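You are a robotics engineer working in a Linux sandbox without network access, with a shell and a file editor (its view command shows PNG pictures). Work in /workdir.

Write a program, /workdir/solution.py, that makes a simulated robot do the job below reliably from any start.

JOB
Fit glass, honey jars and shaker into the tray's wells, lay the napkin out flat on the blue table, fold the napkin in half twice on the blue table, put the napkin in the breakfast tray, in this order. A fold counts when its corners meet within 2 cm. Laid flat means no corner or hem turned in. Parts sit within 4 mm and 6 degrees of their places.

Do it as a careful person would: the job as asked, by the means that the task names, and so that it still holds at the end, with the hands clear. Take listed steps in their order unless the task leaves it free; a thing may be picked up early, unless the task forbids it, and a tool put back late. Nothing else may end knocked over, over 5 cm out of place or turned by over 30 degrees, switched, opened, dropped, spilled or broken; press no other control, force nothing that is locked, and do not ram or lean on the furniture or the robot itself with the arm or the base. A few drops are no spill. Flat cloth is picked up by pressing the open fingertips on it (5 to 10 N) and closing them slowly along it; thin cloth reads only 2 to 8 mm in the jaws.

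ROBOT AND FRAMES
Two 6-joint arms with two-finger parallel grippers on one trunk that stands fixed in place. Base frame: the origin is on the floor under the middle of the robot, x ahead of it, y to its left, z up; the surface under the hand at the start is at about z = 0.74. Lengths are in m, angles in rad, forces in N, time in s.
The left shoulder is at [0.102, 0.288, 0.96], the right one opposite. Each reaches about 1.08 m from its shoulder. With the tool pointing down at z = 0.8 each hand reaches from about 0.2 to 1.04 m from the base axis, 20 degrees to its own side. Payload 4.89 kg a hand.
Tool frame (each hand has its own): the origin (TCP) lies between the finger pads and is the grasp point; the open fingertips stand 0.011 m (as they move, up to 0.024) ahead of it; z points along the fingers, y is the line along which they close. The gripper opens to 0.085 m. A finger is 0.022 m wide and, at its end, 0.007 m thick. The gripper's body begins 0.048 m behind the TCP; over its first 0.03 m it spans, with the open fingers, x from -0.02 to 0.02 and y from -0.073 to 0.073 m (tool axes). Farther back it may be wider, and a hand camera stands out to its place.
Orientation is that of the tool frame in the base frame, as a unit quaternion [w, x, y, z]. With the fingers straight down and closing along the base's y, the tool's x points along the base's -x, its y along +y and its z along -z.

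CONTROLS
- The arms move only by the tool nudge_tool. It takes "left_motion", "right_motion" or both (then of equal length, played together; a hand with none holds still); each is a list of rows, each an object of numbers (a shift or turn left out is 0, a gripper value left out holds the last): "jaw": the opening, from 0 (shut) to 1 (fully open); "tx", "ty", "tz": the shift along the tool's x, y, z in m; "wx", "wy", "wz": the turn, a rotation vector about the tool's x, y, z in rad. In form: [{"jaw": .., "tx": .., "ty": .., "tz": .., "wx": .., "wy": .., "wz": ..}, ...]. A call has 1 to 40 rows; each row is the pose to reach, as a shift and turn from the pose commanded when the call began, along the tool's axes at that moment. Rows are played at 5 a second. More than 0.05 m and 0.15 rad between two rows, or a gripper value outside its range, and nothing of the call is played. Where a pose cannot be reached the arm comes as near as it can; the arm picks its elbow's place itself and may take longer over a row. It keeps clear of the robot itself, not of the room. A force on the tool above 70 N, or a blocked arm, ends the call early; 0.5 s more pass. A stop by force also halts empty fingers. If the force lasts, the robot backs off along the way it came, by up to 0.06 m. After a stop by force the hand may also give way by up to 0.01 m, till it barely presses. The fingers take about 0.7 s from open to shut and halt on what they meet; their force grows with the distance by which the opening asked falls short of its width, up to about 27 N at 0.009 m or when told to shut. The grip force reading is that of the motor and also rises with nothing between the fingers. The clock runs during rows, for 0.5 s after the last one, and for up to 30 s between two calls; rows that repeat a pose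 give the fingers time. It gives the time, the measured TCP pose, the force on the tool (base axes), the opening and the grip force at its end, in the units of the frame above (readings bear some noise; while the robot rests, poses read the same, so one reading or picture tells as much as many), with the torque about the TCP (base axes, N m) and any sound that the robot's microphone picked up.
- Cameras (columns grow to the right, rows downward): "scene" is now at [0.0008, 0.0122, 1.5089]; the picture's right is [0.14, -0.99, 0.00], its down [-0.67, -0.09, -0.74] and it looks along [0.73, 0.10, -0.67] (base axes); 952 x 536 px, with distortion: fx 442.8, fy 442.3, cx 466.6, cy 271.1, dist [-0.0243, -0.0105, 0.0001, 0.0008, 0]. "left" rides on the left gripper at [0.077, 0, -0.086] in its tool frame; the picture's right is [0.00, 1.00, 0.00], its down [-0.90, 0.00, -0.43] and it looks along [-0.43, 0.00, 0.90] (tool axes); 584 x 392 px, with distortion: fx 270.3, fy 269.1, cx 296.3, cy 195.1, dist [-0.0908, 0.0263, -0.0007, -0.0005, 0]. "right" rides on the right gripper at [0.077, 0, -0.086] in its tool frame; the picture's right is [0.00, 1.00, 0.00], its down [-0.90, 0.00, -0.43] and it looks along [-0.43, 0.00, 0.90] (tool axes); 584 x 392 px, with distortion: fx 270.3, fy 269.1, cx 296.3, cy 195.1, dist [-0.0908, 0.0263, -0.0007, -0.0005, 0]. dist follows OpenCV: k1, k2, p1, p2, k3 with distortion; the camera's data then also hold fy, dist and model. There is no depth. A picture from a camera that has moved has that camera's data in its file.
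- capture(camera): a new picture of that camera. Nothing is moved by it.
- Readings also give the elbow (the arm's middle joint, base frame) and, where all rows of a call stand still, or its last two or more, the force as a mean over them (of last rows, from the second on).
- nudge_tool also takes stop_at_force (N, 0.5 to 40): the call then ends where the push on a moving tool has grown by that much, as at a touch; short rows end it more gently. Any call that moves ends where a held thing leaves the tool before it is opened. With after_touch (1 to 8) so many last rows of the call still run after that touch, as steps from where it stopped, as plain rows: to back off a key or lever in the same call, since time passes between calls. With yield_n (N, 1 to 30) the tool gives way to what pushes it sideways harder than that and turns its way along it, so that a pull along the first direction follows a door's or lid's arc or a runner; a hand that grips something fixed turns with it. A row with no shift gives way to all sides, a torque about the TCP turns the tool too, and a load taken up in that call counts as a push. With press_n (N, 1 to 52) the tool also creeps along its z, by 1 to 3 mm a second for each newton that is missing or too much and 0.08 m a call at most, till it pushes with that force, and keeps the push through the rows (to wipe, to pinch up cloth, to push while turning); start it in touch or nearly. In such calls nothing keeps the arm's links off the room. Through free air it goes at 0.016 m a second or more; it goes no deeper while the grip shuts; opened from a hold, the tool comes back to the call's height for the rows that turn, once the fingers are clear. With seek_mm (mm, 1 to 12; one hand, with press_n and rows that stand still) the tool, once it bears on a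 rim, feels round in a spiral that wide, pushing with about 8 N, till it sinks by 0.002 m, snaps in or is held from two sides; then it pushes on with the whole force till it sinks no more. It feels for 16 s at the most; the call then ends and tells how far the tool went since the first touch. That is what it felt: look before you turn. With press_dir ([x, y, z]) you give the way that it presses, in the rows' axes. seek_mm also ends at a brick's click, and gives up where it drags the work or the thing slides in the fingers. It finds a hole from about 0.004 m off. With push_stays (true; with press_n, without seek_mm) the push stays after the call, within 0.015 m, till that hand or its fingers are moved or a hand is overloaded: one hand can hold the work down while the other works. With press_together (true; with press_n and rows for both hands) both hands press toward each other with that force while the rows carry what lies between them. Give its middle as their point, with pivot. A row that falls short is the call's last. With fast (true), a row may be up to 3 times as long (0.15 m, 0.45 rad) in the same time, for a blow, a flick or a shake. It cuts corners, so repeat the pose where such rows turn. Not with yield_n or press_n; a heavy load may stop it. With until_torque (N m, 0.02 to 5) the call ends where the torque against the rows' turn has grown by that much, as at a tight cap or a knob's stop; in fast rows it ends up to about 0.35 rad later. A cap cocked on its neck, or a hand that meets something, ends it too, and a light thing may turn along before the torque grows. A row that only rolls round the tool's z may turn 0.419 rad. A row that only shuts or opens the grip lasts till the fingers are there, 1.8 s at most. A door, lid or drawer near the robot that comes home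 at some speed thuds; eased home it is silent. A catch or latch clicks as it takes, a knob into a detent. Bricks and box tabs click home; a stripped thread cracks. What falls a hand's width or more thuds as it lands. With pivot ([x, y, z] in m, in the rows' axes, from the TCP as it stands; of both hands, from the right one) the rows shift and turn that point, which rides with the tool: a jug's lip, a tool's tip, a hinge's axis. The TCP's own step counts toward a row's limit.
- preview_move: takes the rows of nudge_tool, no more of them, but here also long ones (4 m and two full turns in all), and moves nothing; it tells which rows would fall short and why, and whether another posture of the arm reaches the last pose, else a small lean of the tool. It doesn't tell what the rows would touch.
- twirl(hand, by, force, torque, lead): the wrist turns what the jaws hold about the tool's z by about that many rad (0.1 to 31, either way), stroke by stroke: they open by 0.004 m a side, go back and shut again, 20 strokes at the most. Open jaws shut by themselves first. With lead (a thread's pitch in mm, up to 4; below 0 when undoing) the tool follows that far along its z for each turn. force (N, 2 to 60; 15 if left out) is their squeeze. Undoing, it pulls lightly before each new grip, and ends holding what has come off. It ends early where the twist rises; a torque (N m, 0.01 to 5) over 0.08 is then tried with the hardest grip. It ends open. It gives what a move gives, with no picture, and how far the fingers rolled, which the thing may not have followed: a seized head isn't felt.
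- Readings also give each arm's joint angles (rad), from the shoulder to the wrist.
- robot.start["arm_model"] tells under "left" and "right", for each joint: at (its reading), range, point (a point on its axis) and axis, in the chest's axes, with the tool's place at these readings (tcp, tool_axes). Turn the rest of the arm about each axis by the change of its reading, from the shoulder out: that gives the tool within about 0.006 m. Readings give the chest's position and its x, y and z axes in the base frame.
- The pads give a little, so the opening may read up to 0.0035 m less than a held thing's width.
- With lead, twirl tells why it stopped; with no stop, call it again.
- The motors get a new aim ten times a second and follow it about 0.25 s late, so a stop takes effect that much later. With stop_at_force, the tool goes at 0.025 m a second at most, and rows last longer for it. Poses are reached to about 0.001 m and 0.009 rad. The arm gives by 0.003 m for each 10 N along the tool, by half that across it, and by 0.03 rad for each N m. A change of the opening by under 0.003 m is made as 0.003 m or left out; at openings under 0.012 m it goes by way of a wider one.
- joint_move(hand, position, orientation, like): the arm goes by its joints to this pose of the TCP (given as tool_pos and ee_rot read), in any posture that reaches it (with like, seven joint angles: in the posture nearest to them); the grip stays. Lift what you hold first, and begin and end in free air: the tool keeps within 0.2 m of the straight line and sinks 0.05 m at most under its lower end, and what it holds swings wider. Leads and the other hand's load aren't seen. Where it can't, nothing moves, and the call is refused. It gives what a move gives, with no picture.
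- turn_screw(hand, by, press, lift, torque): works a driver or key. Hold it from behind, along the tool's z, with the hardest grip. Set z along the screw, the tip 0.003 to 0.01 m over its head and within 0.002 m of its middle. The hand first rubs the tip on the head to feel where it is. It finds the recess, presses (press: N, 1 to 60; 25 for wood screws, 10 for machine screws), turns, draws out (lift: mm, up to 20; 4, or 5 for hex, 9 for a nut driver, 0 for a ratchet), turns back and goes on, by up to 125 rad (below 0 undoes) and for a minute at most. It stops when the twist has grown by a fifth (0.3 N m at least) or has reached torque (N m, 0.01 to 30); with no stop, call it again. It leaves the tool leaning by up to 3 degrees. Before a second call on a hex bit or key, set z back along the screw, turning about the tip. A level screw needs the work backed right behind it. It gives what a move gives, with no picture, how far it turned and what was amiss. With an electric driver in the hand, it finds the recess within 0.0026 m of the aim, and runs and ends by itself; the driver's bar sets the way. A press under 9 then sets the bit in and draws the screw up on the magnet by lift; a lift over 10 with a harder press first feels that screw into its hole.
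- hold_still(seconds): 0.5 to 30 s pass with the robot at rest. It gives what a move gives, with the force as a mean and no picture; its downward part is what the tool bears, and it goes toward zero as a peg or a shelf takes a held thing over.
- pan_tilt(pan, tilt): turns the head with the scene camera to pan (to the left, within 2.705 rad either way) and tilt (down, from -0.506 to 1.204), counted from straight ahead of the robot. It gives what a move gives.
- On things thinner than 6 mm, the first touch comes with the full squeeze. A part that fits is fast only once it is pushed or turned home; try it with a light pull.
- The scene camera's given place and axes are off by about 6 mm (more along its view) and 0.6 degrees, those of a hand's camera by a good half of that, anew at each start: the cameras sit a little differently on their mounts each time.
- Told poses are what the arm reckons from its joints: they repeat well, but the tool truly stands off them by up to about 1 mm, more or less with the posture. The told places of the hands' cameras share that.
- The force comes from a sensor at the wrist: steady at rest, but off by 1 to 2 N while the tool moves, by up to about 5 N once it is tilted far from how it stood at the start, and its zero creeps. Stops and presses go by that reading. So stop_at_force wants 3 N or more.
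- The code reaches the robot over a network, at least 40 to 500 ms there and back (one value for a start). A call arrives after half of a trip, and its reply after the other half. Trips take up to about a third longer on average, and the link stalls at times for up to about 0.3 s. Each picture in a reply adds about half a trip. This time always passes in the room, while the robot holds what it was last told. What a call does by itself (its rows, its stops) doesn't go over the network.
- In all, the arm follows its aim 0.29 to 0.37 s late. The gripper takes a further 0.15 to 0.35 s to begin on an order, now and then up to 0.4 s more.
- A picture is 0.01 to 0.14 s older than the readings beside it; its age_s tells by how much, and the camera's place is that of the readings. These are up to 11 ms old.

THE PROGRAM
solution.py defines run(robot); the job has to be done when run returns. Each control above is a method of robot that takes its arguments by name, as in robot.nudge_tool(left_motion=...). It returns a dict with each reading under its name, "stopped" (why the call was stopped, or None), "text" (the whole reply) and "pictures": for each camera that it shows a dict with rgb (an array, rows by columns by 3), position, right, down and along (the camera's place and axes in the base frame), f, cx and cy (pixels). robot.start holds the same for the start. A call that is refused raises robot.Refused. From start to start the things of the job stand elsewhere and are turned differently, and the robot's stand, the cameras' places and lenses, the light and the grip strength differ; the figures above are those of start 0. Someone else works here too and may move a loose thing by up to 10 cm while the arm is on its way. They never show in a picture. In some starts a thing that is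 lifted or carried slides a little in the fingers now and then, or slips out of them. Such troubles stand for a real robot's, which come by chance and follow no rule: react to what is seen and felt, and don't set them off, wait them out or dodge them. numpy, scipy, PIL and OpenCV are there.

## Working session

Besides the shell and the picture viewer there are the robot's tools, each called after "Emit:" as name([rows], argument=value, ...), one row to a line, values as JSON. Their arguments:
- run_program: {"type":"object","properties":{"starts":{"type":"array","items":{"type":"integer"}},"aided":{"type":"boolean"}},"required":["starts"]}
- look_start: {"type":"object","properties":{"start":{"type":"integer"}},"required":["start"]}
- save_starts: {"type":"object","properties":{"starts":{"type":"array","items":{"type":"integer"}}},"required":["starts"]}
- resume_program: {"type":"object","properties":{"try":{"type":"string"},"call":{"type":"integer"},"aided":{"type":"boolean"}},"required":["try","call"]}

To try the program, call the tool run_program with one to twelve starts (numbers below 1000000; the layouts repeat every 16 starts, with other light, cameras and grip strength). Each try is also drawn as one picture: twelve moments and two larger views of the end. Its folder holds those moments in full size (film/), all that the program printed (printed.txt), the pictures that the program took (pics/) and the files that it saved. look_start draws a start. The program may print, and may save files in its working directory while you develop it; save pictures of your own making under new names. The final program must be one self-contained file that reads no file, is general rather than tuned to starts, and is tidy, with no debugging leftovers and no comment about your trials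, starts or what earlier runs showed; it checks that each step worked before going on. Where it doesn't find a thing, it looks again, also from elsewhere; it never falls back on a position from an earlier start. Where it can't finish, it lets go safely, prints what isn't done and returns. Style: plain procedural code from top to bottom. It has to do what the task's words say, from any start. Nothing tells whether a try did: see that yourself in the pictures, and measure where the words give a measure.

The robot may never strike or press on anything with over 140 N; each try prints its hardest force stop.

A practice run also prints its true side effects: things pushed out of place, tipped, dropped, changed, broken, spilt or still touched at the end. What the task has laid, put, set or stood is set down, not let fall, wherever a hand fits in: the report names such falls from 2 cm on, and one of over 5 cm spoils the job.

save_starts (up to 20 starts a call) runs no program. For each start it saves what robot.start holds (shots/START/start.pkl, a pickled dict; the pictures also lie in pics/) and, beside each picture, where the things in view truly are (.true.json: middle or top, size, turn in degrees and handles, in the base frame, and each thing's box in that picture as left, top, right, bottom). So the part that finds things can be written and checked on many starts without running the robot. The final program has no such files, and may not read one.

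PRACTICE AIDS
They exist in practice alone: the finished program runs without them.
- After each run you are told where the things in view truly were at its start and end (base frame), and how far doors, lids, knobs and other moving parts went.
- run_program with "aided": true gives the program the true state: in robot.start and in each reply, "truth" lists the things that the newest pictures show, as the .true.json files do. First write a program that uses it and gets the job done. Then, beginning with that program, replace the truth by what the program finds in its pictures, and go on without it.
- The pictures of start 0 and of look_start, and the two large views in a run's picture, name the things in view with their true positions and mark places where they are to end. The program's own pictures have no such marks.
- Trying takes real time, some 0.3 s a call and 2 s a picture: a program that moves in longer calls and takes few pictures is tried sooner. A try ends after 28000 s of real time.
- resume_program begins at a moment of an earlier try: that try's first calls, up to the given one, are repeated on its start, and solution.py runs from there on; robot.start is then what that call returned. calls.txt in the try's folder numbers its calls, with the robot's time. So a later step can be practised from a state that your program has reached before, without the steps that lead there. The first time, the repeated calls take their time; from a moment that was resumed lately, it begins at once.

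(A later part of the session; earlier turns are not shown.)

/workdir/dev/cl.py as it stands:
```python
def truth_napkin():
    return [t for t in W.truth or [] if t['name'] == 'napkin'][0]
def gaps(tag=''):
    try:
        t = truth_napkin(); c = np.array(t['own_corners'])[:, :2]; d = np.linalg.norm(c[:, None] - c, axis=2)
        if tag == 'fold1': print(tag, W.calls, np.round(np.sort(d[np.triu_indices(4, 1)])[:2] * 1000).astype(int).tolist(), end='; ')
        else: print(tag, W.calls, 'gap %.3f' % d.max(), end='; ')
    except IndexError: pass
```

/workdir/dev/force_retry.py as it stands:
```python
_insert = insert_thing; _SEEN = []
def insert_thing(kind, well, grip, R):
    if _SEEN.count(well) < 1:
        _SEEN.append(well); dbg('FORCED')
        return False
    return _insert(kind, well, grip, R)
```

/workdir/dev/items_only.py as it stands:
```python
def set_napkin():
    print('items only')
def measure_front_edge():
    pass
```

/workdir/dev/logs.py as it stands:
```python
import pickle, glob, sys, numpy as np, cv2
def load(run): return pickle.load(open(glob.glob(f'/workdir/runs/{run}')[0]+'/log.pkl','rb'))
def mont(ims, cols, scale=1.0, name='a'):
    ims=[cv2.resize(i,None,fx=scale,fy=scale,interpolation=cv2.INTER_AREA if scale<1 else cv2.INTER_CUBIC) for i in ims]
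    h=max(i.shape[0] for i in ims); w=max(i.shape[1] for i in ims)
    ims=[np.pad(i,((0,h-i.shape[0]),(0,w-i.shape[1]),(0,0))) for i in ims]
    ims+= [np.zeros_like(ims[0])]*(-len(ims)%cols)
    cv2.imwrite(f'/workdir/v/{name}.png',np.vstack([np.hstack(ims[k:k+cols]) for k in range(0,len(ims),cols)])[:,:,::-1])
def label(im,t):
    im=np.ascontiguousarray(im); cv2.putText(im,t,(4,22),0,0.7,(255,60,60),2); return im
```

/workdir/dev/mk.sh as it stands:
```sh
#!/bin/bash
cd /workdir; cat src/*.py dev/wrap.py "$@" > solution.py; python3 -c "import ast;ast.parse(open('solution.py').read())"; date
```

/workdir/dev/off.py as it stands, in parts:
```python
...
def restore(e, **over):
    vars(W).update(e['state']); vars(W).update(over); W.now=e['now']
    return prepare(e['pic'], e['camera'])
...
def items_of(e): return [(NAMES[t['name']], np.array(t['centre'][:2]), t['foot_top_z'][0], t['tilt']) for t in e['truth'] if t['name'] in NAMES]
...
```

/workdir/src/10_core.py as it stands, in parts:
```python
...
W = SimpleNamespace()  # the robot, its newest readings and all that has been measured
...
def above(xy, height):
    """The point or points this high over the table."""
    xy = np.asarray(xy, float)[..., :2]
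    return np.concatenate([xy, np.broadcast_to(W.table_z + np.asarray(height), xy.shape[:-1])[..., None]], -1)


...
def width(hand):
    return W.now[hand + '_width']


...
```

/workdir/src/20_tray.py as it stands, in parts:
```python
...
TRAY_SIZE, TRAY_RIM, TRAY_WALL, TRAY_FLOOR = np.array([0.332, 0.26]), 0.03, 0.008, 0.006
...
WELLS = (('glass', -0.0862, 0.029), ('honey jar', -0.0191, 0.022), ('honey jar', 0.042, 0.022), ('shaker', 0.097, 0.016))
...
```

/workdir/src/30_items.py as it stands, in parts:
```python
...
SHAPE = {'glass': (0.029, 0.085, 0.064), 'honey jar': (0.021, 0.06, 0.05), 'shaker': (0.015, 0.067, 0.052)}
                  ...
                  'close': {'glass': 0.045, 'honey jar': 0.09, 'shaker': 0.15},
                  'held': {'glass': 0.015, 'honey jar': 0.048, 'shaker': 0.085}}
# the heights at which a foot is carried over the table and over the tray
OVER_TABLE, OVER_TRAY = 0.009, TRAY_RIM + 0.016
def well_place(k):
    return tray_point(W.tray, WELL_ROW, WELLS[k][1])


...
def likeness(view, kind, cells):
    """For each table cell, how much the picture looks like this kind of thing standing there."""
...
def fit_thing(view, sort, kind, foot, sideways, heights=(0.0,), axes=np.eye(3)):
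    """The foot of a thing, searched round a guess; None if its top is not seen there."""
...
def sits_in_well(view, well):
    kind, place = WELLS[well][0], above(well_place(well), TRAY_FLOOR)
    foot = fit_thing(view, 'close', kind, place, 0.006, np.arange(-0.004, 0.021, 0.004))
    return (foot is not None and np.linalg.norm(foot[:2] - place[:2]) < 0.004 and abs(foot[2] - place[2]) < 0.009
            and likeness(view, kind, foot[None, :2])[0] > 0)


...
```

```bash
cd /workdir && grep -n "" runs/071_start86/dev.txt | grep -E "PIC|kept|FORCED|tray fit|GIVE" | cut -c1-260 | sed -n 8,110p
```

```text
13:[11] PIC 7 left calibrate_on_tray<get_ready<do_the_job break [0.851, 0.406] z 0.74; juice [0.912, 0.211] z 0.74; honey [0.79, 0.209] z 0.74; honey [0.87, 0.121] z 0.74; salt  [0.778, 0.119] z 0.74; napkin open 0.25 top 0.797 corners [[0.855, -0.084, 0.74], 
14:[12] PIC 8 scene find_tray<calibrate_on_tray<get_ready<do_the_job break [0.851, 0.406] z 0.74; juice [0.912, 0.211] z 0.74; honey [0.79, 0.209] z 0.74; honey [0.87, 0.121] z 0.74; salt  [0.778, 0.119] z 0.74; napkin open 0.25 top 0.797 corners [[0.855, -0.0
16:[14] PIC 9 left find_tray<calibrate_on_tray<get_ready<do_the_job break [0.851, 0.406] z 0.74; juice [0.912, 0.211] z 0.74; honey [0.79, 0.209] z 0.74; honey [0.87, 0.121] z 0.74; salt  [0.778, 0.119] z 0.74; napkin open 0.25 top 0.797 corners [[0.855, -0.08
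18:[16] PIC 10 left calibrate_on_tray<get_ready<do_the_job break [0.851, 0.406] z 0.74; juice [0.912, 0.211] z 0.74; honey [0.79, 0.209] z 0.74; honey [0.87, 0.121] z 0.74; salt  [0.778, 0.119] z 0.74; napkin open 0.25 top 0.797 corners [[0.855, -0.084, 0.74],
20:[18] PIC 11 left survey<fit_into_well<do_the_job break [0.851, 0.406] z 0.74; juice [0.912, 0.211] z 0.74; honey [0.79, 0.209] z 0.74; honey [0.87, 0.121] z 0.74; salt  [0.778, 0.119] z 0.74; napkin open 0.25 top 0.797 corners [[0.855, -0.084, 0.74], [0.915
23:[21] PIC 12 left grasp_thing<fit_into_well<do_the_job break [0.851, 0.406] z 0.74; juice [0.912, 0.211] z 0.74; honey [0.79, 0.209] z 0.74; honey [0.87, 0.121] z 0.74; salt  [0.778, 0.119] z 0.74; napkin open 0.25 top 0.797 corners [[0.855, -0.084, 0.74], [
26:[24] PIC 13 left grasp_thing<fit_into_well<do_the_job break [0.851, 0.406] z 0.74; juice [0.912, 0.211] z 0.74; honey [0.79, 0.209] z 0.74; honey [0.87, 0.121] z 0.74; salt  [0.778, 0.119] z 0.74; napkin open 0.25 top 0.797 corners [[0.855, -0.084, 0.74], [
28:[26] PIC 14 left grasp_thing<fit_into_well<do_the_job break [0.851, 0.406] z 0.74; juice [0.912, 0.211] z 0.74; honey [0.79, 0.209] z 0.74; honey [0.87, 0.121] z 0.74; salt  [0.778, 0.119] z 0.74; napkin open 0.25 top 0.797 corners [[0.855, -0.084, 0.74], [
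30:[28] PIC 15 left carry_to_tray<fit_into_well<do_the_job break [0.851, 0.406] z 0.74; juice [0.908, 0.235] z 0.749; honey [0.79, 0.209] z 0.74; honey [0.87, 0.121] z 0.74; salt  [0.778, 0.119] z 0.74; napkin open 0.25 top 0.797 corners [[0.855, -0.084, 0.74]
31:edge kept glass [-0.0005, 0.0005, -0.0] 0.08980000019073486
33:[30] PIC 16 left carry_to_tray<fit_into_well<do_the_job break [0.851, 0.406] z 0.74; juice [0.908, 0.235] z 0.785; honey [0.79, 0.209] z 0.74; honey [0.87, 0.121] z 0.74; salt  [0.778, 0.119] z 0.74; napkin open 0.25 top 0.797 corners [[0.855, -0.084, 0.74]
34:edge kept glass [-0.0005, 0.0002, 0.0] 0.08630000054836273
36:[32] PIC 17 left carry_to_tray<fit_into_well<do_the_job break [0.851, 0.406] z 0.74; juice [0.898, 0.339] z 0.786; honey [0.79, 0.209] z 0.74; honey [0.87, 0.121] z 0.74; salt  [0.778, 0.119] z 0.74; napkin open 0.25 top 0.797 corners [[0.855, -0.084, 0.74]
37:edge kept glass [-0.0004, 0.0004, 0.0] 0.09399999678134918
38:tray fit [0.8501, 0.4055, 0.0714]
39:FORCED
43:[36] PIC 18 scene find_tray<fit_into_well<do_the_job break [0.851, 0.406] z 0.74; juice [0.899, 0.34] z 0.746; honey [0.79, 0.209] z 0.74; honey [0.87, 0.121] z 0.74; salt  [0.778, 0.119] z 0.74; napkin open 0.25 top 0.797 corners [[0.855, -0.084, 0.74], [0
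45:[38] PIC 19 left find_tray<fit_into_well<do_the_job break [0.851, 0.406] z 0.74; juice [0.899, 0.34] z 0.746; honey [0.79, 0.209] z 0.74; honey [0.87, 0.121] z 0.74; salt  [0.778, 0.119] z 0.74; napkin open 0.25 top 0.797 corners [[0.855, -0.084, 0.74], [0.
47:[40] PIC 20 left fit_into_well<do_the_job break [0.851, 0.406] z 0.74; juice [0.899, 0.34] z 0.746; honey [0.79, 0.209] z 0.74; honey [0.87, 0.121] z 0.74; salt  [0.778, 0.119] z 0.74; napkin open 0.25 top 0.797 corners [[0.855, -0.084, 0.74], [0.915, -0.17
49:[42] PIC 21 left survey<fit_into_well<do_the_job break [0.851, 0.406] z 0.74; juice [0.899, 0.34] z 0.746; honey [0.79, 0.209] z 0.74; honey [0.87, 0.121] z 0.74; salt  [0.778, 0.119] z 0.74; napkin open 0.25 top 0.797 corners [[0.855, -0.084, 0.74], [0.915
52:[45] PIC 22 left grasp_thing<fit_into_well<do_the_job break [0.851, 0.406] z 0.74; juice [0.899, 0.34] z 0.746; honey [0.79, 0.209] z 0.74; honey [0.87, 0.121] z 0.74; salt  [0.778, 0.119] z 0.74; napkin open 0.25 top 0.797 corners [[0.855, -0.084, 0.74], [
55:[48] PIC 23 left grasp_thing<fit_into_well<do_the_job break [0.851, 0.406] z 0.74; juice [0.899, 0.34] z 0.746; honey [0.79, 0.209] z 0.74; honey [0.87, 0.121] z 0.74; salt  [0.778, 0.119] z 0.74; napkin open 0.25 top 0.797 corners [[0.855, -0.084, 0.74], [
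57:[50] PIC 24 left grasp_thing<fit_into_well<do_the_job break [0.851, 0.406] z 0.74; juice [0.899, 0.34] z 0.746; honey [0.79, 0.209] z 0.74; honey [0.87, 0.121] z 0.74; salt  [0.778, 0.119] z 0.74; napkin open 0.25 top 0.797 corners [[0.855, -0.084, 0.74], [
59:[52] PIC 25 left carry_to_tray<fit_into_well<do_the_job break [0.851, 0.406] z 0.74; juice [0.896, 0.341] z 0.783 TILT 4; honey [0.79, 0.209] z 0.74; honey [0.87, 0.121] z 0.74; salt  [0.778, 0.119] z 0.74; napkin open 0.25 top 0.797 corners [[0.855, -0.084
60:edge kept glass [-0.0033, 0.0005, 0.0] 0.050999999046325684
64:[56] PIC 26 scene find_tray<fit_into_well<do_the_job break [0.851, 0.406] z 0.74; juice [0.899, 0.34] z 0.746; honey [0.79, 0.209] z 0.74; honey [0.87, 0.121] z 0.74; salt  [0.778, 0.119] z 0.74; napkin open 0.25 top 0.797 corners [[0.855, -0.084, 0.74], [0
66:[58] PIC 27 left find_tray<fit_into_well<do_the_job break [0.851, 0.406] z 0.74; juice [0.899, 0.34] z 0.746; honey [0.79, 0.209] z 0.74; honey [0.87, 0.121] z 0.74; salt  [0.778, 0.119] z 0.74; napkin open 0.25 top 0.797 corners [[0.855, -0.084, 0.74], [0.
68:[60] PIC 28 left fit_into_well<do_the_job break [0.851, 0.406] z 0.74; juice [0.899, 0.34] z 0.746; honey [0.79, 0.209] z 0.74; honey [0.87, 0.121] z 0.74; salt  [0.778, 0.119] z 0.74; napkin open 0.25 top 0.797 corners [[0.855, -0.084, 0.74], [0.915, -0.17
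70:[62] PIC 29 left survey<fit_into_well<do_the_job break [0.851, 0.406] z 0.74; juice [0.899, 0.34] z 0.746; honey [0.79, 0.209] z 0.74; honey [0.87, 0.121] z 0.74; salt  [0.778, 0.119] z 0.74; napkin open 0.25 top 0.797 corners [[0.855, -0.084, 0.74], [0.915
73:[65] PIC 30 left grasp_thing<fit_into_well<do_the_job break [0.851, 0.406] z 0.74; juice [0.899, 0.34] z 0.746; honey [0.79, 0.209] z 0.74; honey [0.87, 0.121] z 0.74; salt  [0.778, 0.119] z 0.74; napkin open 0.25 top 0.797 corners [[0.855, -0.084, 0.74], [
76:[68] PIC 31 left grasp_thing<fit_into_well<do_the_job break [0.851, 0.406] z 0.74; juice [0.899, 0.34] z 0.746; honey [0.79, 0.209] z 0.74; honey [0.87, 0.121] z 0.74; salt  [0.778, 0.119] z 0.74; napkin open 0.25 top 0.797 corners [[0.855, -0.084, 0.74], [
79:[71] PIC 32 left grasp_thing<fit_into_well<do_the_job break [0.851, 0.406] z 0.74; juice [0.9, 0.342] z 0.746; honey [0.79, 0.209] z 0.74; honey [0.87, 0.121] z 0.74; salt  [0.778, 0.119] z 0.74; napkin open 0.25 top 0.797 corners [[0.855, -0.084, 0.74], [0
81:[73] PIC 33 left carry_to_tray<fit_into_well<do_the_job break [0.851, 0.406] z 0.74; juice [0.9, 0.342] z 0.786; honey [0.79, 0.209] z 0.74; honey [0.87, 0.121] z 0.74; salt  [0.778, 0.119] z 0.74; napkin open 0.25 top 0.797 corners [[0.855, -0.084, 0.74], 
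82:edge kept glass [-0.0002, -0.0, 0.0] 0.09189999848604202
84:[75] PIC 34 left carry_to_tray<fit_into_well<do_the_job break [0.851, 0.406] z 0.74; juice [0.899, 0.339] z 0.786; honey [0.79, 0.209] z 0.74; honey [0.87, 0.121] z 0.74; salt  [0.778, 0.119] z 0.74; napkin open 0.25 top 0.797 corners [[0.855, -0.084, 0.74]
85:edge kept glass [0.0005, 0.0003, -0.0] 0.09390000253915787
86:tray fit [0.8504, 0.4056, 0.0713]
88:[77] PIC 35 left insert_thing<insert_thing<fit_into_well<do_the_job break [0.851, 0.406] z 0.74; juice [0.979, 0.329] z 0.785; honey [0.79, 0.209] z 0.74; honey [0.87, 0.121] z 0.74; salt  [0.778, 0.119] z 0.74; napkin open 0.25 top 0.797 corners [[0.855, -
89:edge kept glass [0.0004, -0.0002, -0.0] 0.08219999819993973
95:[83] PIC 36 left fit_into_well<do_the_job break [0.851, 0.406] z 0.74; juice [0.978, 0.328] z 0.746; honey [0.79, 0.209] z 0.74; honey [0.87, 0.121] z 0.74; salt  [0.778, 0.119] z 0.74; napkin open 0.25 top 0.797 corners [[0.855, -0.084, 0.74], [0.915, -0.1
97:[85] PIC 37 left survey<fit_into_well<do_the_job break [0.851, 0.406] z 0.74; juice [0.978, 0.328] z 0.746; honey [0.79, 0.209] z 0.74; honey [0.87, 0.121] z 0.74; salt  [0.778, 0.119] z 0.74; napkin open 0.25 top 0.797 corners [[0.855, -0.084, 0.74], [0.91
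100:[88] PIC 38 left grasp_thing<fit_into_well<do_the_job break [0.851, 0.406] z 0.74; juice [0.978, 0.328] z 0.746; honey [0.79, 0.209] z 0.74; honey [0.87, 0.121] z 0.74; salt  [0.778, 0.119] z 0.74; napkin open 0.25 top 0.797 corners [[0.855, -0.084, 0.74],
103:[91] PIC 39 left grasp_thing<fit_into_well<do_the_job break [0.851, 0.406] z 0.74; juice [0.978, 0.328] z 0.746; honey [0.79, 0.209] z 0.74; honey [0.87, 0.121] z 0.74; salt  [0.778, 0.119] z 0.74; napkin open 0.25 top 0.797 corners [[0.855, -0.084, 0.74],
105:[93] PIC 40 left grasp_thing<fit_into_well<do_the_job break [0.851, 0.406] z 0.74; juice [0.978, 0.328] z 0.746; honey [0.79, 0.209] z 0.74; honey [0.87, 0.121] z 0.74; salt  [0.778, 0.119] z 0.74; napkin open 0.25 top 0.797 corners [[0.855, -0.084, 0.74],
107:[95] PIC 41 left carry_to_tray<fit_into_well<do_the_job break [0.851, 0.406] z 0.74; juice [0.978, 0.328] z 0.746; honey [0.836, 0.238] z 0.748; honey [0.87, 0.121] z 0.74; salt  [0.778, 0.119] z 0.74; napkin open 0.25 top 0.797 corners [[0.855, -0.084, 0.
108:edge kept honey jar [-0.0, -0.0, 0.0] 0.12870000302791595
110:[97] PIC 42 left carry_to_tray<fit_into_well<do_the_job break [0.851, 0.406] z 0.74; juice [0.978, 0.328] z 0.746; honey [0.836, 0.238] z 0.786; honey [0.87, 0.121] z 0.74; salt  [0.778, 0.119] z 0.74; napkin open 0.25 top 0.797 corners [[0.855, -0.084, 0.
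111:edge kept honey jar [-0.0004, -0.0002, 0.0] 0.14579999446868896
113:[99] PIC 43 left carry_to_tray<fit_into_well<do_the_job break [0.851, 0.406] z 0.74; juice [0.978, 0.328] z 0.746; honey [0.893, 0.391] z 0.786; honey [0.87, 0.121] z 0.74; salt  [0.778, 0.119] z 0.74; napkin open 0.25 top 0.797 corners [[0.855, -0.084, 0.
114:edge kept honey jar [-0.0001, 0.0008, -0.0] 0.12880000472068787
115:tray fit [0.8512, 0.4055, 0.0739]
116:FORCED
120:[103] PIC 44 scene find_tray<fit_into_well<do_the_job break [0.851, 0.406] z 0.74; juice [0.978, 0.328] z 0.746; honey [0.894, 0.391] z 0.746; honey [0.87, 0.121] z 0.74; salt  [0.778, 0.119] z 0.74; napkin open 0.25 top 0.797 corners [[0.855, -0.084, 0.74
122:[105] PIC 45 left find_tray<fit_into_well<do_the_job break [0.851, 0.406] z 0.74; juice [0.978, 0.328] z 0.746; honey [0.894, 0.391] z 0.746; honey [0.87, 0.121] z 0.74; salt  [0.778, 0.119] z 0.74; napkin open 0.25 top 0.797 corners [[0.855, -0.084, 0.74]
124:[107] PIC 46 left fit_into_well<do_the_job break [0.851, 0.406] z 0.74; juice [0.978, 0.328] z 0.746; honey [0.894, 0.391] z 0.746; honey [0.87, 0.121] z 0.74; salt  [0.778, 0.119] z 0.74; napkin open 0.25 top 0.797 corners [[0.855, -0.084, 0.74], [0.915, 
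126:[109] PIC 47 left survey<fit_into_well<do_the_job break [0.851, 0.406] z 0.74; juice [0.978, 0.328] z 0.746; honey [0.894, 0.391] z 0.746; honey [0.87, 0.121] z 0.74; salt  [0.778, 0.119] z 0.74; napkin open 0.25 top 0.797 corners [[0.855, -0.084, 0.74], [
129:[112] PIC 48 left grasp_thing<fit_into_well<do_the_job break [0.851, 0.406] z 0.74; juice [0.978, 0.328] z 0.746; honey [0.894, 0.391] z 0.746; honey [0.87, 0.121] z 0.74; salt  [0.778, 0.119] z 0.74; napkin open 0.25 top 0.797 corners [[0.855, -0.084, 0.7
132:[115] PIC 49 left grasp_thing<fit_into_well<do_the_job break [0.851, 0.406] z 0.74; juice [0.978, 0.328] z 0.746; honey [0.894, 0.391] z 0.746; honey [0.87, 0.121] z 0.74; salt  [0.778, 0.119] z 0.74; napkin open 0.25 top 0.797 corners [[0.855, -0.084, 0.7
134:[117] PIC 50 left grasp_thing<fit_into_well<do_the_job break [0.851, 0.406] z 0.74; juice [0.978, 0.328] z 0.746; honey [0.895, 0.391] z 0.746; honey [0.87, 0.121] z 0.74; salt  [0.778, 0.119] z 0.74; napkin open 0.25 top 0.797 corners [[0.855, -0.084, 0.7
136:[119] PIC 51 left carry_to_tray<fit_into_well<do_the_job break [0.851, 0.406] z 0.74; juice [0.978, 0.328] z 0.746; honey [0.895, 0.391] z 0.786; honey [0.87, 0.121] z 0.74; salt  [0.778, 0.119] z 0.74; napkin open 0.25 top 0.797 corners [[0.855, -0.084, 0
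137:edge kept honey jar [-0.0007, -0.0005, 0.0] 0.13210000097751617
139:[121] PIC 52 left carry_to_tray<fit_into_well<do_the_job break [0.851, 0.406] z 0.74; juice [0.978, 0.328] z 0.746; honey [0.894, 0.39] z 0.786; honey [0.87, 0.121] z 0.74; salt  [0.778, 0.119] z 0.74; napkin open 0.25 top 0.797 corners [[0.855, -0.084, 0.
140:edge kept honey jar [0.0009, -0.0005, 0.0] 0.08659999817609787
141:tray fit [0.8511, 0.4054, 0.0722]
143:[123] PIC 53 left insert_thing<insert_thing<fit_into_well<do_the_job break [0.851, 0.406] z 0.74; juice [0.978, 0.328] z 0.746; honey [0.973, 0.396] z 0.785; honey [0.87, 0.121] z 0.74; salt  [0.778, 0.119] z 0.74; napkin open 0.25 top 0.797 corners [[0.85
144:edge kept honey jar [-0.0004, 0.0004, -0.0] 0.09640000015497208
149:[128] PIC 54 left fit_into_well<do_the_job break [0.851, 0.406] z 0.74; juice [0.978, 0.328] z 0.746; honey [0.973, 0.395] z 0.746; honey [0.87, 0.121] z 0.74; salt  [0.778, 0.119] z 0.74; napkin open 0.25 top 0.797 corners [[0.855, -0.084, 0.74], [0.915, 
151:[130] PIC 55 left survey<fit_into_well<do_the_job break [0.851, 0.406] z 0.74; juice [0.978, 0.328] z 0.746; honey [0.973, 0.395] z 0.746; honey [0.87, 0.121] z 0.74; salt  [0.778, 0.119] z 0.74; napkin open 0.25 top 0.797 corners [[0.855, -0.084, 0.74], [
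156:[135] PIC 56 left grasp_thing<fit_into_well<do_the_job break [0.851, 0.406] z 0.74; juice [0.978, 0.328] z 0.746; honey [0.973, 0.395] z 0.746; honey [0.87, 0.121] z 0.74; salt  [0.778, 0.119] z 0.74; napkin open 0.25 top 0.797 corners [[0.855, -0.084, 0.7
159:[138] PIC 57 left grasp_thing<fit_into_well<do_the_job break [0.851, 0.406] z 0.74; juice [0.978, 0.328] z 0.746; honey [0.973, 0.395] z 0.746; honey [0.87, 0.121] z 0.74; salt  [0.778, 0.119] z 0.74; napkin open 0.25 top 0.797 corners [[0.855, -0.084, 0.7
161:[140] PIC 58 left grasp_thing<fit_into_well<do_the_job break [0.851, 0.406] z 0.74; juice [0.978, 0.328] z 0.746; honey [0.973, 0.395] z 0.746; honey [0.87, 0.121] z 0.74; salt  [0.778, 0.119] z 0.74; napkin open 0.25 top 0.797 corners [[0.855, -0.084, 0.7
163:[142] PIC 59 left carry_to_tray<fit_into_well<do_the_job break [0.851, 0.406] z 0.74; juice [0.978, 0.328] z 0.746; honey [0.973, 0.395] z 0.746; honey [0.884, 0.242] z 0.748; salt  [0.778, 0.119] z 0.74; napkin open 0.25 top 0.797 corners [[0.855, -0.084,
164:edge kept honey jar [0.0001, 0.0001, -0.0] 0.1648000031709671
166:[144] PIC 60 left carry_to_tray<fit_into_well<do_the_job break [0.851, 0.406] z 0.74; juice [0.978, 0.328] z 0.746; honey [0.973, 0.395] z 0.746; honey [0.884, 0.242] z 0.785; salt  [0.778, 0.119] z 0.74; napkin open 0.25 top 0.797 corners [[0.855, -0.084,
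167:edge kept honey jar [-0.0001, 0.0001, 0.0] 0.1785999983549118
169:[146] PIC 61 left carry_to_tray<fit_into_well<do_the_job break [0.851, 0.406] z 0.74; juice [0.978, 0.328] z 0.746; honey [0.973, 0.395] z 0.746; honey [0.89, 0.447] z 0.78; salt  [0.778, 0.119] z 0.74; napkin open 0.25 top 0.797 corners [[0.855, -0.084, 0
170:edge kept honey jar [0.0001, -0.0023, 0.0] 0.19210000336170197
171:tray fit [0.8512, 0.4053, 0.0707]
172:FORCED
176:[150] PIC 62 scene find_tray<fit_into_well<do_the_job break [0.851, 0.406] z 0.74; juice [0.978, 0.328] z 0.746; honey [0.973, 0.395] z 0.746; honey [0.89, 0.446] z 0.746; salt  [0.778, 0.119] z 0.74; napkin open 0.25 top 0.797 corners [[0.855, -0.084, 0.7
178:[152] PIC 63 left find_tray<fit_into_well<do_the_job break [0.851, 0.406] z 0.74; juice [0.978, 0.328] z 0.746; honey [0.973, 0.395] z 0.746; honey [0.89, 0.446] z 0.746; salt  [0.778, 0.119] z 0.74; napkin open 0.25 top 0.797 corners [[0.855, -0.084, 0.74
180:[154] PIC 64 left fit_into_well<do_the_job break [0.851, 0.406] z 0.74; juice [0.978, 0.328] z 0.746; honey [0.973, 0.395] z 0.746; honey [0.89, 0.446] z 0.746; salt  [0.778, 0.119] z 0.74; napkin open 0.25 top 0.797 corners [[0.855, -0.084, 0.74], [0.915,
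182:[156] PIC 65 left survey<fit_into_well<do_the_job break [0.851, 0.406] z 0.74; juice [0.978, 0.328] z 0.746; honey [0.973, 0.395] z 0.746; honey [0.89, 0.446] z 0.746; salt  [0.778, 0.119] z 0.74; napkin open 0.25 top 0.797 corners [[0.855, -0.084, 0.74], 
185:[159] PIC 66 left grasp_thing<fit_into_well<do_the_job break [0.851, 0.406] z 0.74; juice [0.978, 0.328] z 0.746; honey [0.973, 0.395] z 0.746; honey [0.89, 0.446] z 0.746; salt  [0.778, 0.119] z 0.74; napkin open 0.25 top 0.797 corners [[0.855, -0.084, 0.
188:[162] PIC 67 scene find_tray<fit_into_well<do_the_job break [0.851, 0.406] z 0.74; juice [0.978, 0.328] z 0.746; honey [0.973, 0.395] z 0.746; honey [0.89, 0.446] z 0.746; salt  [0.778, 0.119] z 0.74; napkin open 0.25 top 0.797 corners [[0.855, -0.084, 0.7
190:[164] PIC 68 left find_tray<fit_into_well<do_the_job break [0.851, 0.406] z 0.74; juice [0.978, 0.328] z 0.746; honey [0.973, 0.395] z 0.746; honey [0.89, 0.446] z 0.746; salt  [0.778, 0.119] z 0.74; napkin open 0.25 top 0.797 corners [[0.855, -0.084, 0.74
192:[166] PIC 69 left survey<fit_into_well<do_the_job break [0.851, 0.406] z 0.74; juice [0.978, 0.328] z 0.746; honey [0.973, 0.395] z 0.746; honey [0.89, 0.446] z 0.746; salt  [0.778, 0.119] z 0.74; napkin open 0.25 top 0.797 corners [[0.855, -0.084, 0.74], 
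194:[168] PIC 70 left survey<fit_into_well<do_the_job break [0.851, 0.406] z 0.74; juice [0.978, 0.328] z 0.746; honey [0.973, 0.395] z 0.746; honey [0.89, 0.446] z 0.746; salt  [0.778, 0.119] z 0.74; napkin open 0.25 top 0.797 corners [[0.855, -0.084, 0.74], 
197:[171] PIC 71 left grasp_thing<fit_into_well<do_the_job break [0.851, 0.406] z 0.74; juice [0.978, 0.328] z 0.746; honey [0.973, 0.395] z 0.746; honey [0.89, 0.446] z 0.746; salt  [0.778, 0.119] z 0.74; napkin open 0.25 top 0.797 corners [[0.855, -0.084, 0.
200:[174] PIC 72 left grasp_thing<fit_into_well<do_the_job break [0.851, 0.406] z 0.74; juice [0.978, 0.328] z 0.746; honey [0.973, 0.395] z 0.746; honey [0.89, 0.446] z 0.746; salt  [0.778, 0.119] z 0.74; napkin open 0.25 top 0.797 corners [[0.855, -0.084, 0.
203:[177] PIC 73 left grasp_thing<fit_into_well<do_the_job break [0.851, 0.406] z 0.74; juice [0.978, 0.328] z 0.746; honey [0.973, 0.395] z 0.746; honey [0.89, 0.446] z 0.746; salt  [0.778, 0.12] z 0.74; napkin open 0.25 top 0.797 corners [[0.855, -0.084, 0.7
205:[179] PIC 74 left carry_to_tray<fit_into_well<do_the_job break [0.851, 0.406] z 0.74; juice [0.978, 0.328] z 0.746; honey [0.973, 0.395] z 0.746; honey [0.89, 0.446] z 0.746; salt  [0.834, 0.245] z 0.749; napkin open 0.25 top 0.797 corners [[0.855, -0.084,
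206:edge kept shaker [-0.0, -0.0003, -0.0] 0.6176999807357788
208:[181] PIC 75 left carry_to_tray<fit_into_well<do_the_job break [0.851, 0.406] z 0.74; juice [0.978, 0.328] z 0.746; honey [0.973, 0.395] z 0.746; honey [0.89, 0.446] z 0.746; salt  [0.834, 0.244] z 0.786; napkin open 0.25 top 0.797 corners [[0.855, -0.084,
209:edge kept shaker [-0.0, 0.0001, 0.0] 0.6815000176429749
211:[183] PIC 76 left carry_to_tray<fit_into_well<do_the_job break [0.851, 0.406] z 0.74; juice [0.978, 0.328] z 0.746; honey [0.973, 0.395] z 0.746; honey [0.908, 0.506] z 0.744 TILT 11; salt  [0.888, 0.479] z 0.786; napkin open 0.25 top 0.797 corners [[0.855
212:edge kept shaker [0.0008, 0.0001, 0.0] 0.271699994802475
213:tray fit [0.8513, 0.4052, 0.0711]
214:FORCED
218:[187] PIC 77 scene find_tray<fit_into_well<do_the_job break [0.851, 0.406] z 0.74; juice [0.978, 0.328] z 0.746; honey [0.973, 0.395] z 0.746; honey [0.906, 0.51] z 0.746; salt  [0.888, 0.478] z 0.746; napkin open 0.25 top 0.797 corners [[0.855, -0.084, 0.
220:[189] PIC 78 left find_tray<fit_into_well<do_the_job break [0.851, 0.406] z 0.74; juice [0.978, 0.328] z 0.746; honey [0.973, 0.395] z 0.746; honey [0.906, 0.51] z 0.746; salt  [0.888, 0.478] z 0.746; napkin open 0.25 top 0.797 corners [[0.855, -0.084, 0.7
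222:[191] PIC 79 left fit_into_well<do_the_job break [0.851, 0.406] z 0.74; juice [0.978, 0.328] z 0.746; honey [0.973, 0.395] z 0.746; honey [0.906, 0.51] z 0.746; salt  [0.888, 0.478] z 0.746; napkin open 0.25 top 0.797 corners [[0.855, -0.084, 0.74], [0.915
224:[193] PIC 80 left survey<fit_into_well<do_the_job break [0.851, 0.406] z 0.74; juice [0.978, 0.328] z 0.746; honey [0.973, 0.395] z 0.746; honey [0.906, 0.51] z 0.746; salt  [0.888, 0.478] z 0.746; napkin open 0.25 top 0.797 corners [[0.855, -0.084, 0.74],
```

```bash
cd /workdir && cat > dev/sits.py <<'E'
exec(open('/workdir/dev/off.py').read())
import pickle, os
from multiprocessing import Pool
def job(d):
    out=[]; L=pickle.load(open(d+'/log.pkl','rb'))
    for i,e in enumerate(L):
        if not e['tag'].startswith('fit_into_well') or e['truth'] is None or 'filled' not in e['state']: continue
        well=len(e['state']['filled'])
        try: v=restore(e)
        except Exception as x: continue
        kind,place=WELLS[well][0],above(well_place(well),TRAY_FLOOR)
        there=any(k==kind and np.linalg.norm(c-place[:2])<0.006 and z<0.75 and t<6 for k,c,z,t in items_of(e))
        ok=sits_in_well(v,well)
        foot=fit_thing(v,'held',kind,place,0.006,np.arange(-0.004,0.021,0.004))
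        lk=likeness(v,kind,(place if foot is None else foot)[None,:2])[0]
        out.append((d[-11:],i,kind,'far' if v.at[2]-W.table_z>0.215 and abs(width('left')-0.085)<0.003 else 'near',there,bool(ok),float(W.response),float(lk),None if foot is None else foot-place))
    return out
D=[d for d in sorted(glob.glob('/workdir/runs/0[4-7]*')) if os.path.exists(d+'/log.pkl')]
with Pool(2) as P: R=sum(P.map(job,D),[])
pickle.dump(R,open('/tmp/sits.pkl','wb'))
for kind in SHAPE:
  for w in('near','far'):
    for there in (True,False):
        S=[r for r in R if r[2]==kind and r[3]==w and r[4]==there]
        if S: print(kind,w,'there' if there else 'empty',len(S),'said yes',sum(r[5] for r in S),'resp',np.percentile([r[6] for r in S],[0,5,50,95,100]).round(3),'like',np.percentile([r[7] for r in S],[0,5,50,95,100]).round(2))
for r in R:
    if r[4]!=r[5]: print(r[:6],round(r[6],3),round(r[7],2),None if r[8] is None else r[8].round(4))
E
time OMP_NUM_THREADS=1 python3 dev/sits.py; grep -n "def mont" -A12 dev/logs.py
```

```text
glass near there 63 said yes 62 resp [0.288 0.317 0.422 0.558 0.595] like [0.02 0.15 0.35 0.75 0.97]
glass near empty 3 said yes 0 resp [0.035 0.061 0.287 0.366 0.374] like [-0.75 -0.65  0.23  0.32  0.33]
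glass far there 3 said yes 3 resp [0.402 0.404 0.425 0.478 0.484] like [0.51 0.51 0.58 0.65 0.66]
glass far empty 47 said yes 0 resp [0.02  0.022 0.031 0.042 0.043] like [-1.28 -0.98 -0.78 -0.54 -0.46]
honey jar near there 126 said yes 124 resp [0.305 0.352 0.435 0.508 0.552] like [0.41 0.56 0.95 1.2  1.45]
honey jar near empty 7 said yes 0 resp [0.132 0.134 0.439 0.472 0.476] like [-0.17 -0.11  0.93  1.05  1.08]
honey jar far there 5 said yes 5 resp [0.361 0.361 0.38  0.424 0.433] like [0.81 0.81 0.82 0.88 0.89]
honey jar far empty 94 said yes 4 resp [0.106 0.119 0.141 0.166 0.18 ] like [-0.41 -0.31 -0.1   0.06  0.13]
shaker near there 53 said yes 53 resp [0.256 0.275 0.372 0.516 0.757] like [0.46 0.51 0.57 0.77 1.11]
shaker near empty 13 said yes 0 resp [0.165 0.22  0.346 0.449 0.45 ] like [-1.05 -0.14  0.56  0.63  0.65]
shaker far there 11 said yes 11 resp [0.545 0.561 0.758 0.948 1.018] like [0.96 1.03 1.17 1.25 1.25]
shaker far empty 42 said yes 0 resp [0.045 0.047 0.08  0.136 0.15 ] like [-1.34 -1.31 -0.99 -0.84 -0.72]
('064_start51', 29, 'honey jar', 'near', True, False) 0.455 0.79 [ 0.0017  0.0068 -0.0024]
('067_start67', 42, 'honey jar', 'far', False, True) 0.137 0.06 [-0.0035  0.0006 -0.0067]
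('069_start76', 57, 'honey jar', 'near', True, False) 0.519 0.95 [ 0.0018  0.0066 -0.0008]
('069_start81', 36, 'honey jar', 'far', False, True) 0.154 0.12 [-0.0032 -0.0001 -0.0067]
('069_start82', 27, 'glass', 'near', True, False) 0.375 0.36 [ 0.0004 -0.0044  0.0027]
('071_start81', 38, 'honey jar', 'far', False, True) 0.153 0.13 [-0.0033  0.0002 -0.0067]
('071_start86', 64, 'honey jar', 'far', False, True) 0.14 0.07 [-0.0034 -0.0005 -0.0067]
3:def mont(ims, cols, scale=1.0, name='a'):
4-    ims=[cv2.resize(i,None,fx=scale,fy=scale,interpolation=cv2.INTER_AREA if scale<1 else cv2.INTER_CUBIC) for i in ims]
5-    h=max(i.shape[0] for i in ims); w=max(i.shape[1] for i in ims)
6-    ims=[np.pad(i,((0,h-i.shape[0]),(0,w-i.shape[1]),(0,0))) for i in ims]
7-    ims+= [np.zeros_like(ims[0])]*(-len(ims)%cols)
8-    cv2.imwrite(f'/workdir/v/{name}.png',np.vstack([np.hstack(ims[k:k+cols]) for k in range(0,len(ims),cols)])[:,:,::-1])
9-def label(im,t):
10-    im=np.ascontiguousarray(im); cv2.putText(im,t,(4,22),0,0.7,(255,60,60),2); return im
real	0m32.683s
user	0m49.525s
sys	0m7.279s
```

```bash
cd /workdir && python3 - <<'E'
s=open('src/30_items.py').read()
def rep(a,b):
    global s
    assert s.count(a)==1,a
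    s=s.replace(a,b)
rep("""                  'held': {'glass': 0.015, 'honey jar': 0.048, 'shaker': 0.085}}
""","""                  'held': {'glass': 0.015, 'honey jar': 0.048, 'shaker': 0.085},
                  'seated': {'glass': 0.15, 'honey jar': 0.24, 'shaker': 0.19}}
""")
rep("foot = fit_thing(view, 'close', kind, place, 0.006, np.arange(-0.004, 0.021, 0.004))","foot = fit_thing(view, 'seated', kind, place, 0.006, np.arange(-0.004, 0.021, 0.004))")
open('src/30_items.py','w').write(s)
E
OMP_NUM_THREADS=1 python3 dev/sits.py | cut -c1-150; dev/mk.sh dev/cl.py dev/items_only.py dev/force_retry.py;  grep -E "kept" runs/071_*/dev.txt | awk '{print}' | python3 -c "
import sys,re
n=0;bad=0
for l in sys.stdin:
    n+=1
    m=re.search(r'\[(.*)\]',l)
    if not m or sum(float(x)**2 for x in m[1].split(','))**.5>0.002: print(l.strip()[5:])
print(n)"
```

```text
glass near there 63 said yes 62 resp [0.288 0.317 0.422 0.558 0.595] like [0.02 0.15 0.35 0.75 0.97]
glass near empty 3 said yes 0 resp [0.035 0.061 0.287 0.366 0.374] like [-0.75 -0.65  0.23  0.32  0.33]
glass far there 3 said yes 3 resp [0.402 0.404 0.425 0.478 0.484] like [0.51 0.51 0.58 0.65 0.66]
glass far empty 47 said yes 0 resp [0.02  0.022 0.031 0.042 0.043] like [-1.28 -0.98 -0.78 -0.54 -0.46]
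honey jar near there 126 said yes 124 resp [0.305 0.352 0.435 0.508 0.552] like [0.41 0.56 0.95 1.2  1.45]
honey jar near empty 7 said yes 0 resp [0.132 0.134 0.439 0.472 0.476] like [-0.17 -0.11  0.93  1.05  1.08]
honey jar far there 5 said yes 5 resp [0.361 0.361 0.38  0.424 0.433] like [0.81 0.81 0.82 0.88 0.89]
honey jar far empty 94 said yes 0 resp [0.106 0.119 0.141 0.166 0.18 ] like [-0.41 -0.31 -0.1   0.06  0.13]
shaker near there 53 said yes 53 resp [0.256 0.275 0.372 0.516 0.757] like [0.46 0.51 0.57 0.77 1.11]
shaker near empty 13 said yes 0 resp [0.165 0.22  0.346 0.449 0.45 ] like [-1.05 -0.14  0.56  0.63  0.65]
shaker far there 11 said yes 11 resp [0.545 0.561 0.758 0.948 1.018] like [0.96 1.03 1.17 1.25 1.25]
shaker far empty 42 said yes 0 resp [0.045 0.047 0.08  0.136 0.15 ] like [-1.34 -1.31 -0.99 -0.84 -0.72]
('064_start51', 29, 'honey jar', 'near', True, False) 0.455 0.79 [ 0.0017  0.0068 -0.0024]
('069_start76', 57, 'honey jar', 'near', True, False) 0.519 0.95 [ 0.0018  0.0066 -0.0008]
('069_start82', 27, 'glass', 'near', True, False) 0.375 0.36 [ 0.0004 -0.0044  0.0027]
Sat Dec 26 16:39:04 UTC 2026
071_start85/dev.txt:edge kept honey jar None 0.019999999552965164
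071_start85/dev.txt:edge kept shaker [0.0039, -0.0048, 0.0] 0.0934000015258789
071_start86/dev.txt:edge kept glass [-0.0033, 0.0005, 0.0] 0.050999999046325684
071_start86/dev.txt:edge kept honey jar [0.0001, -0.0023, 0.0] 0.19210000336170197
071_start98/dev.txt:edge kept glass [-0.0023, -0.0016, -0.0] 0.03290000185370445
071_start98/dev.txt:edge kept honey jar [-0.0041, 0.0026, -0.0001] 0.1388999968767166
138
```

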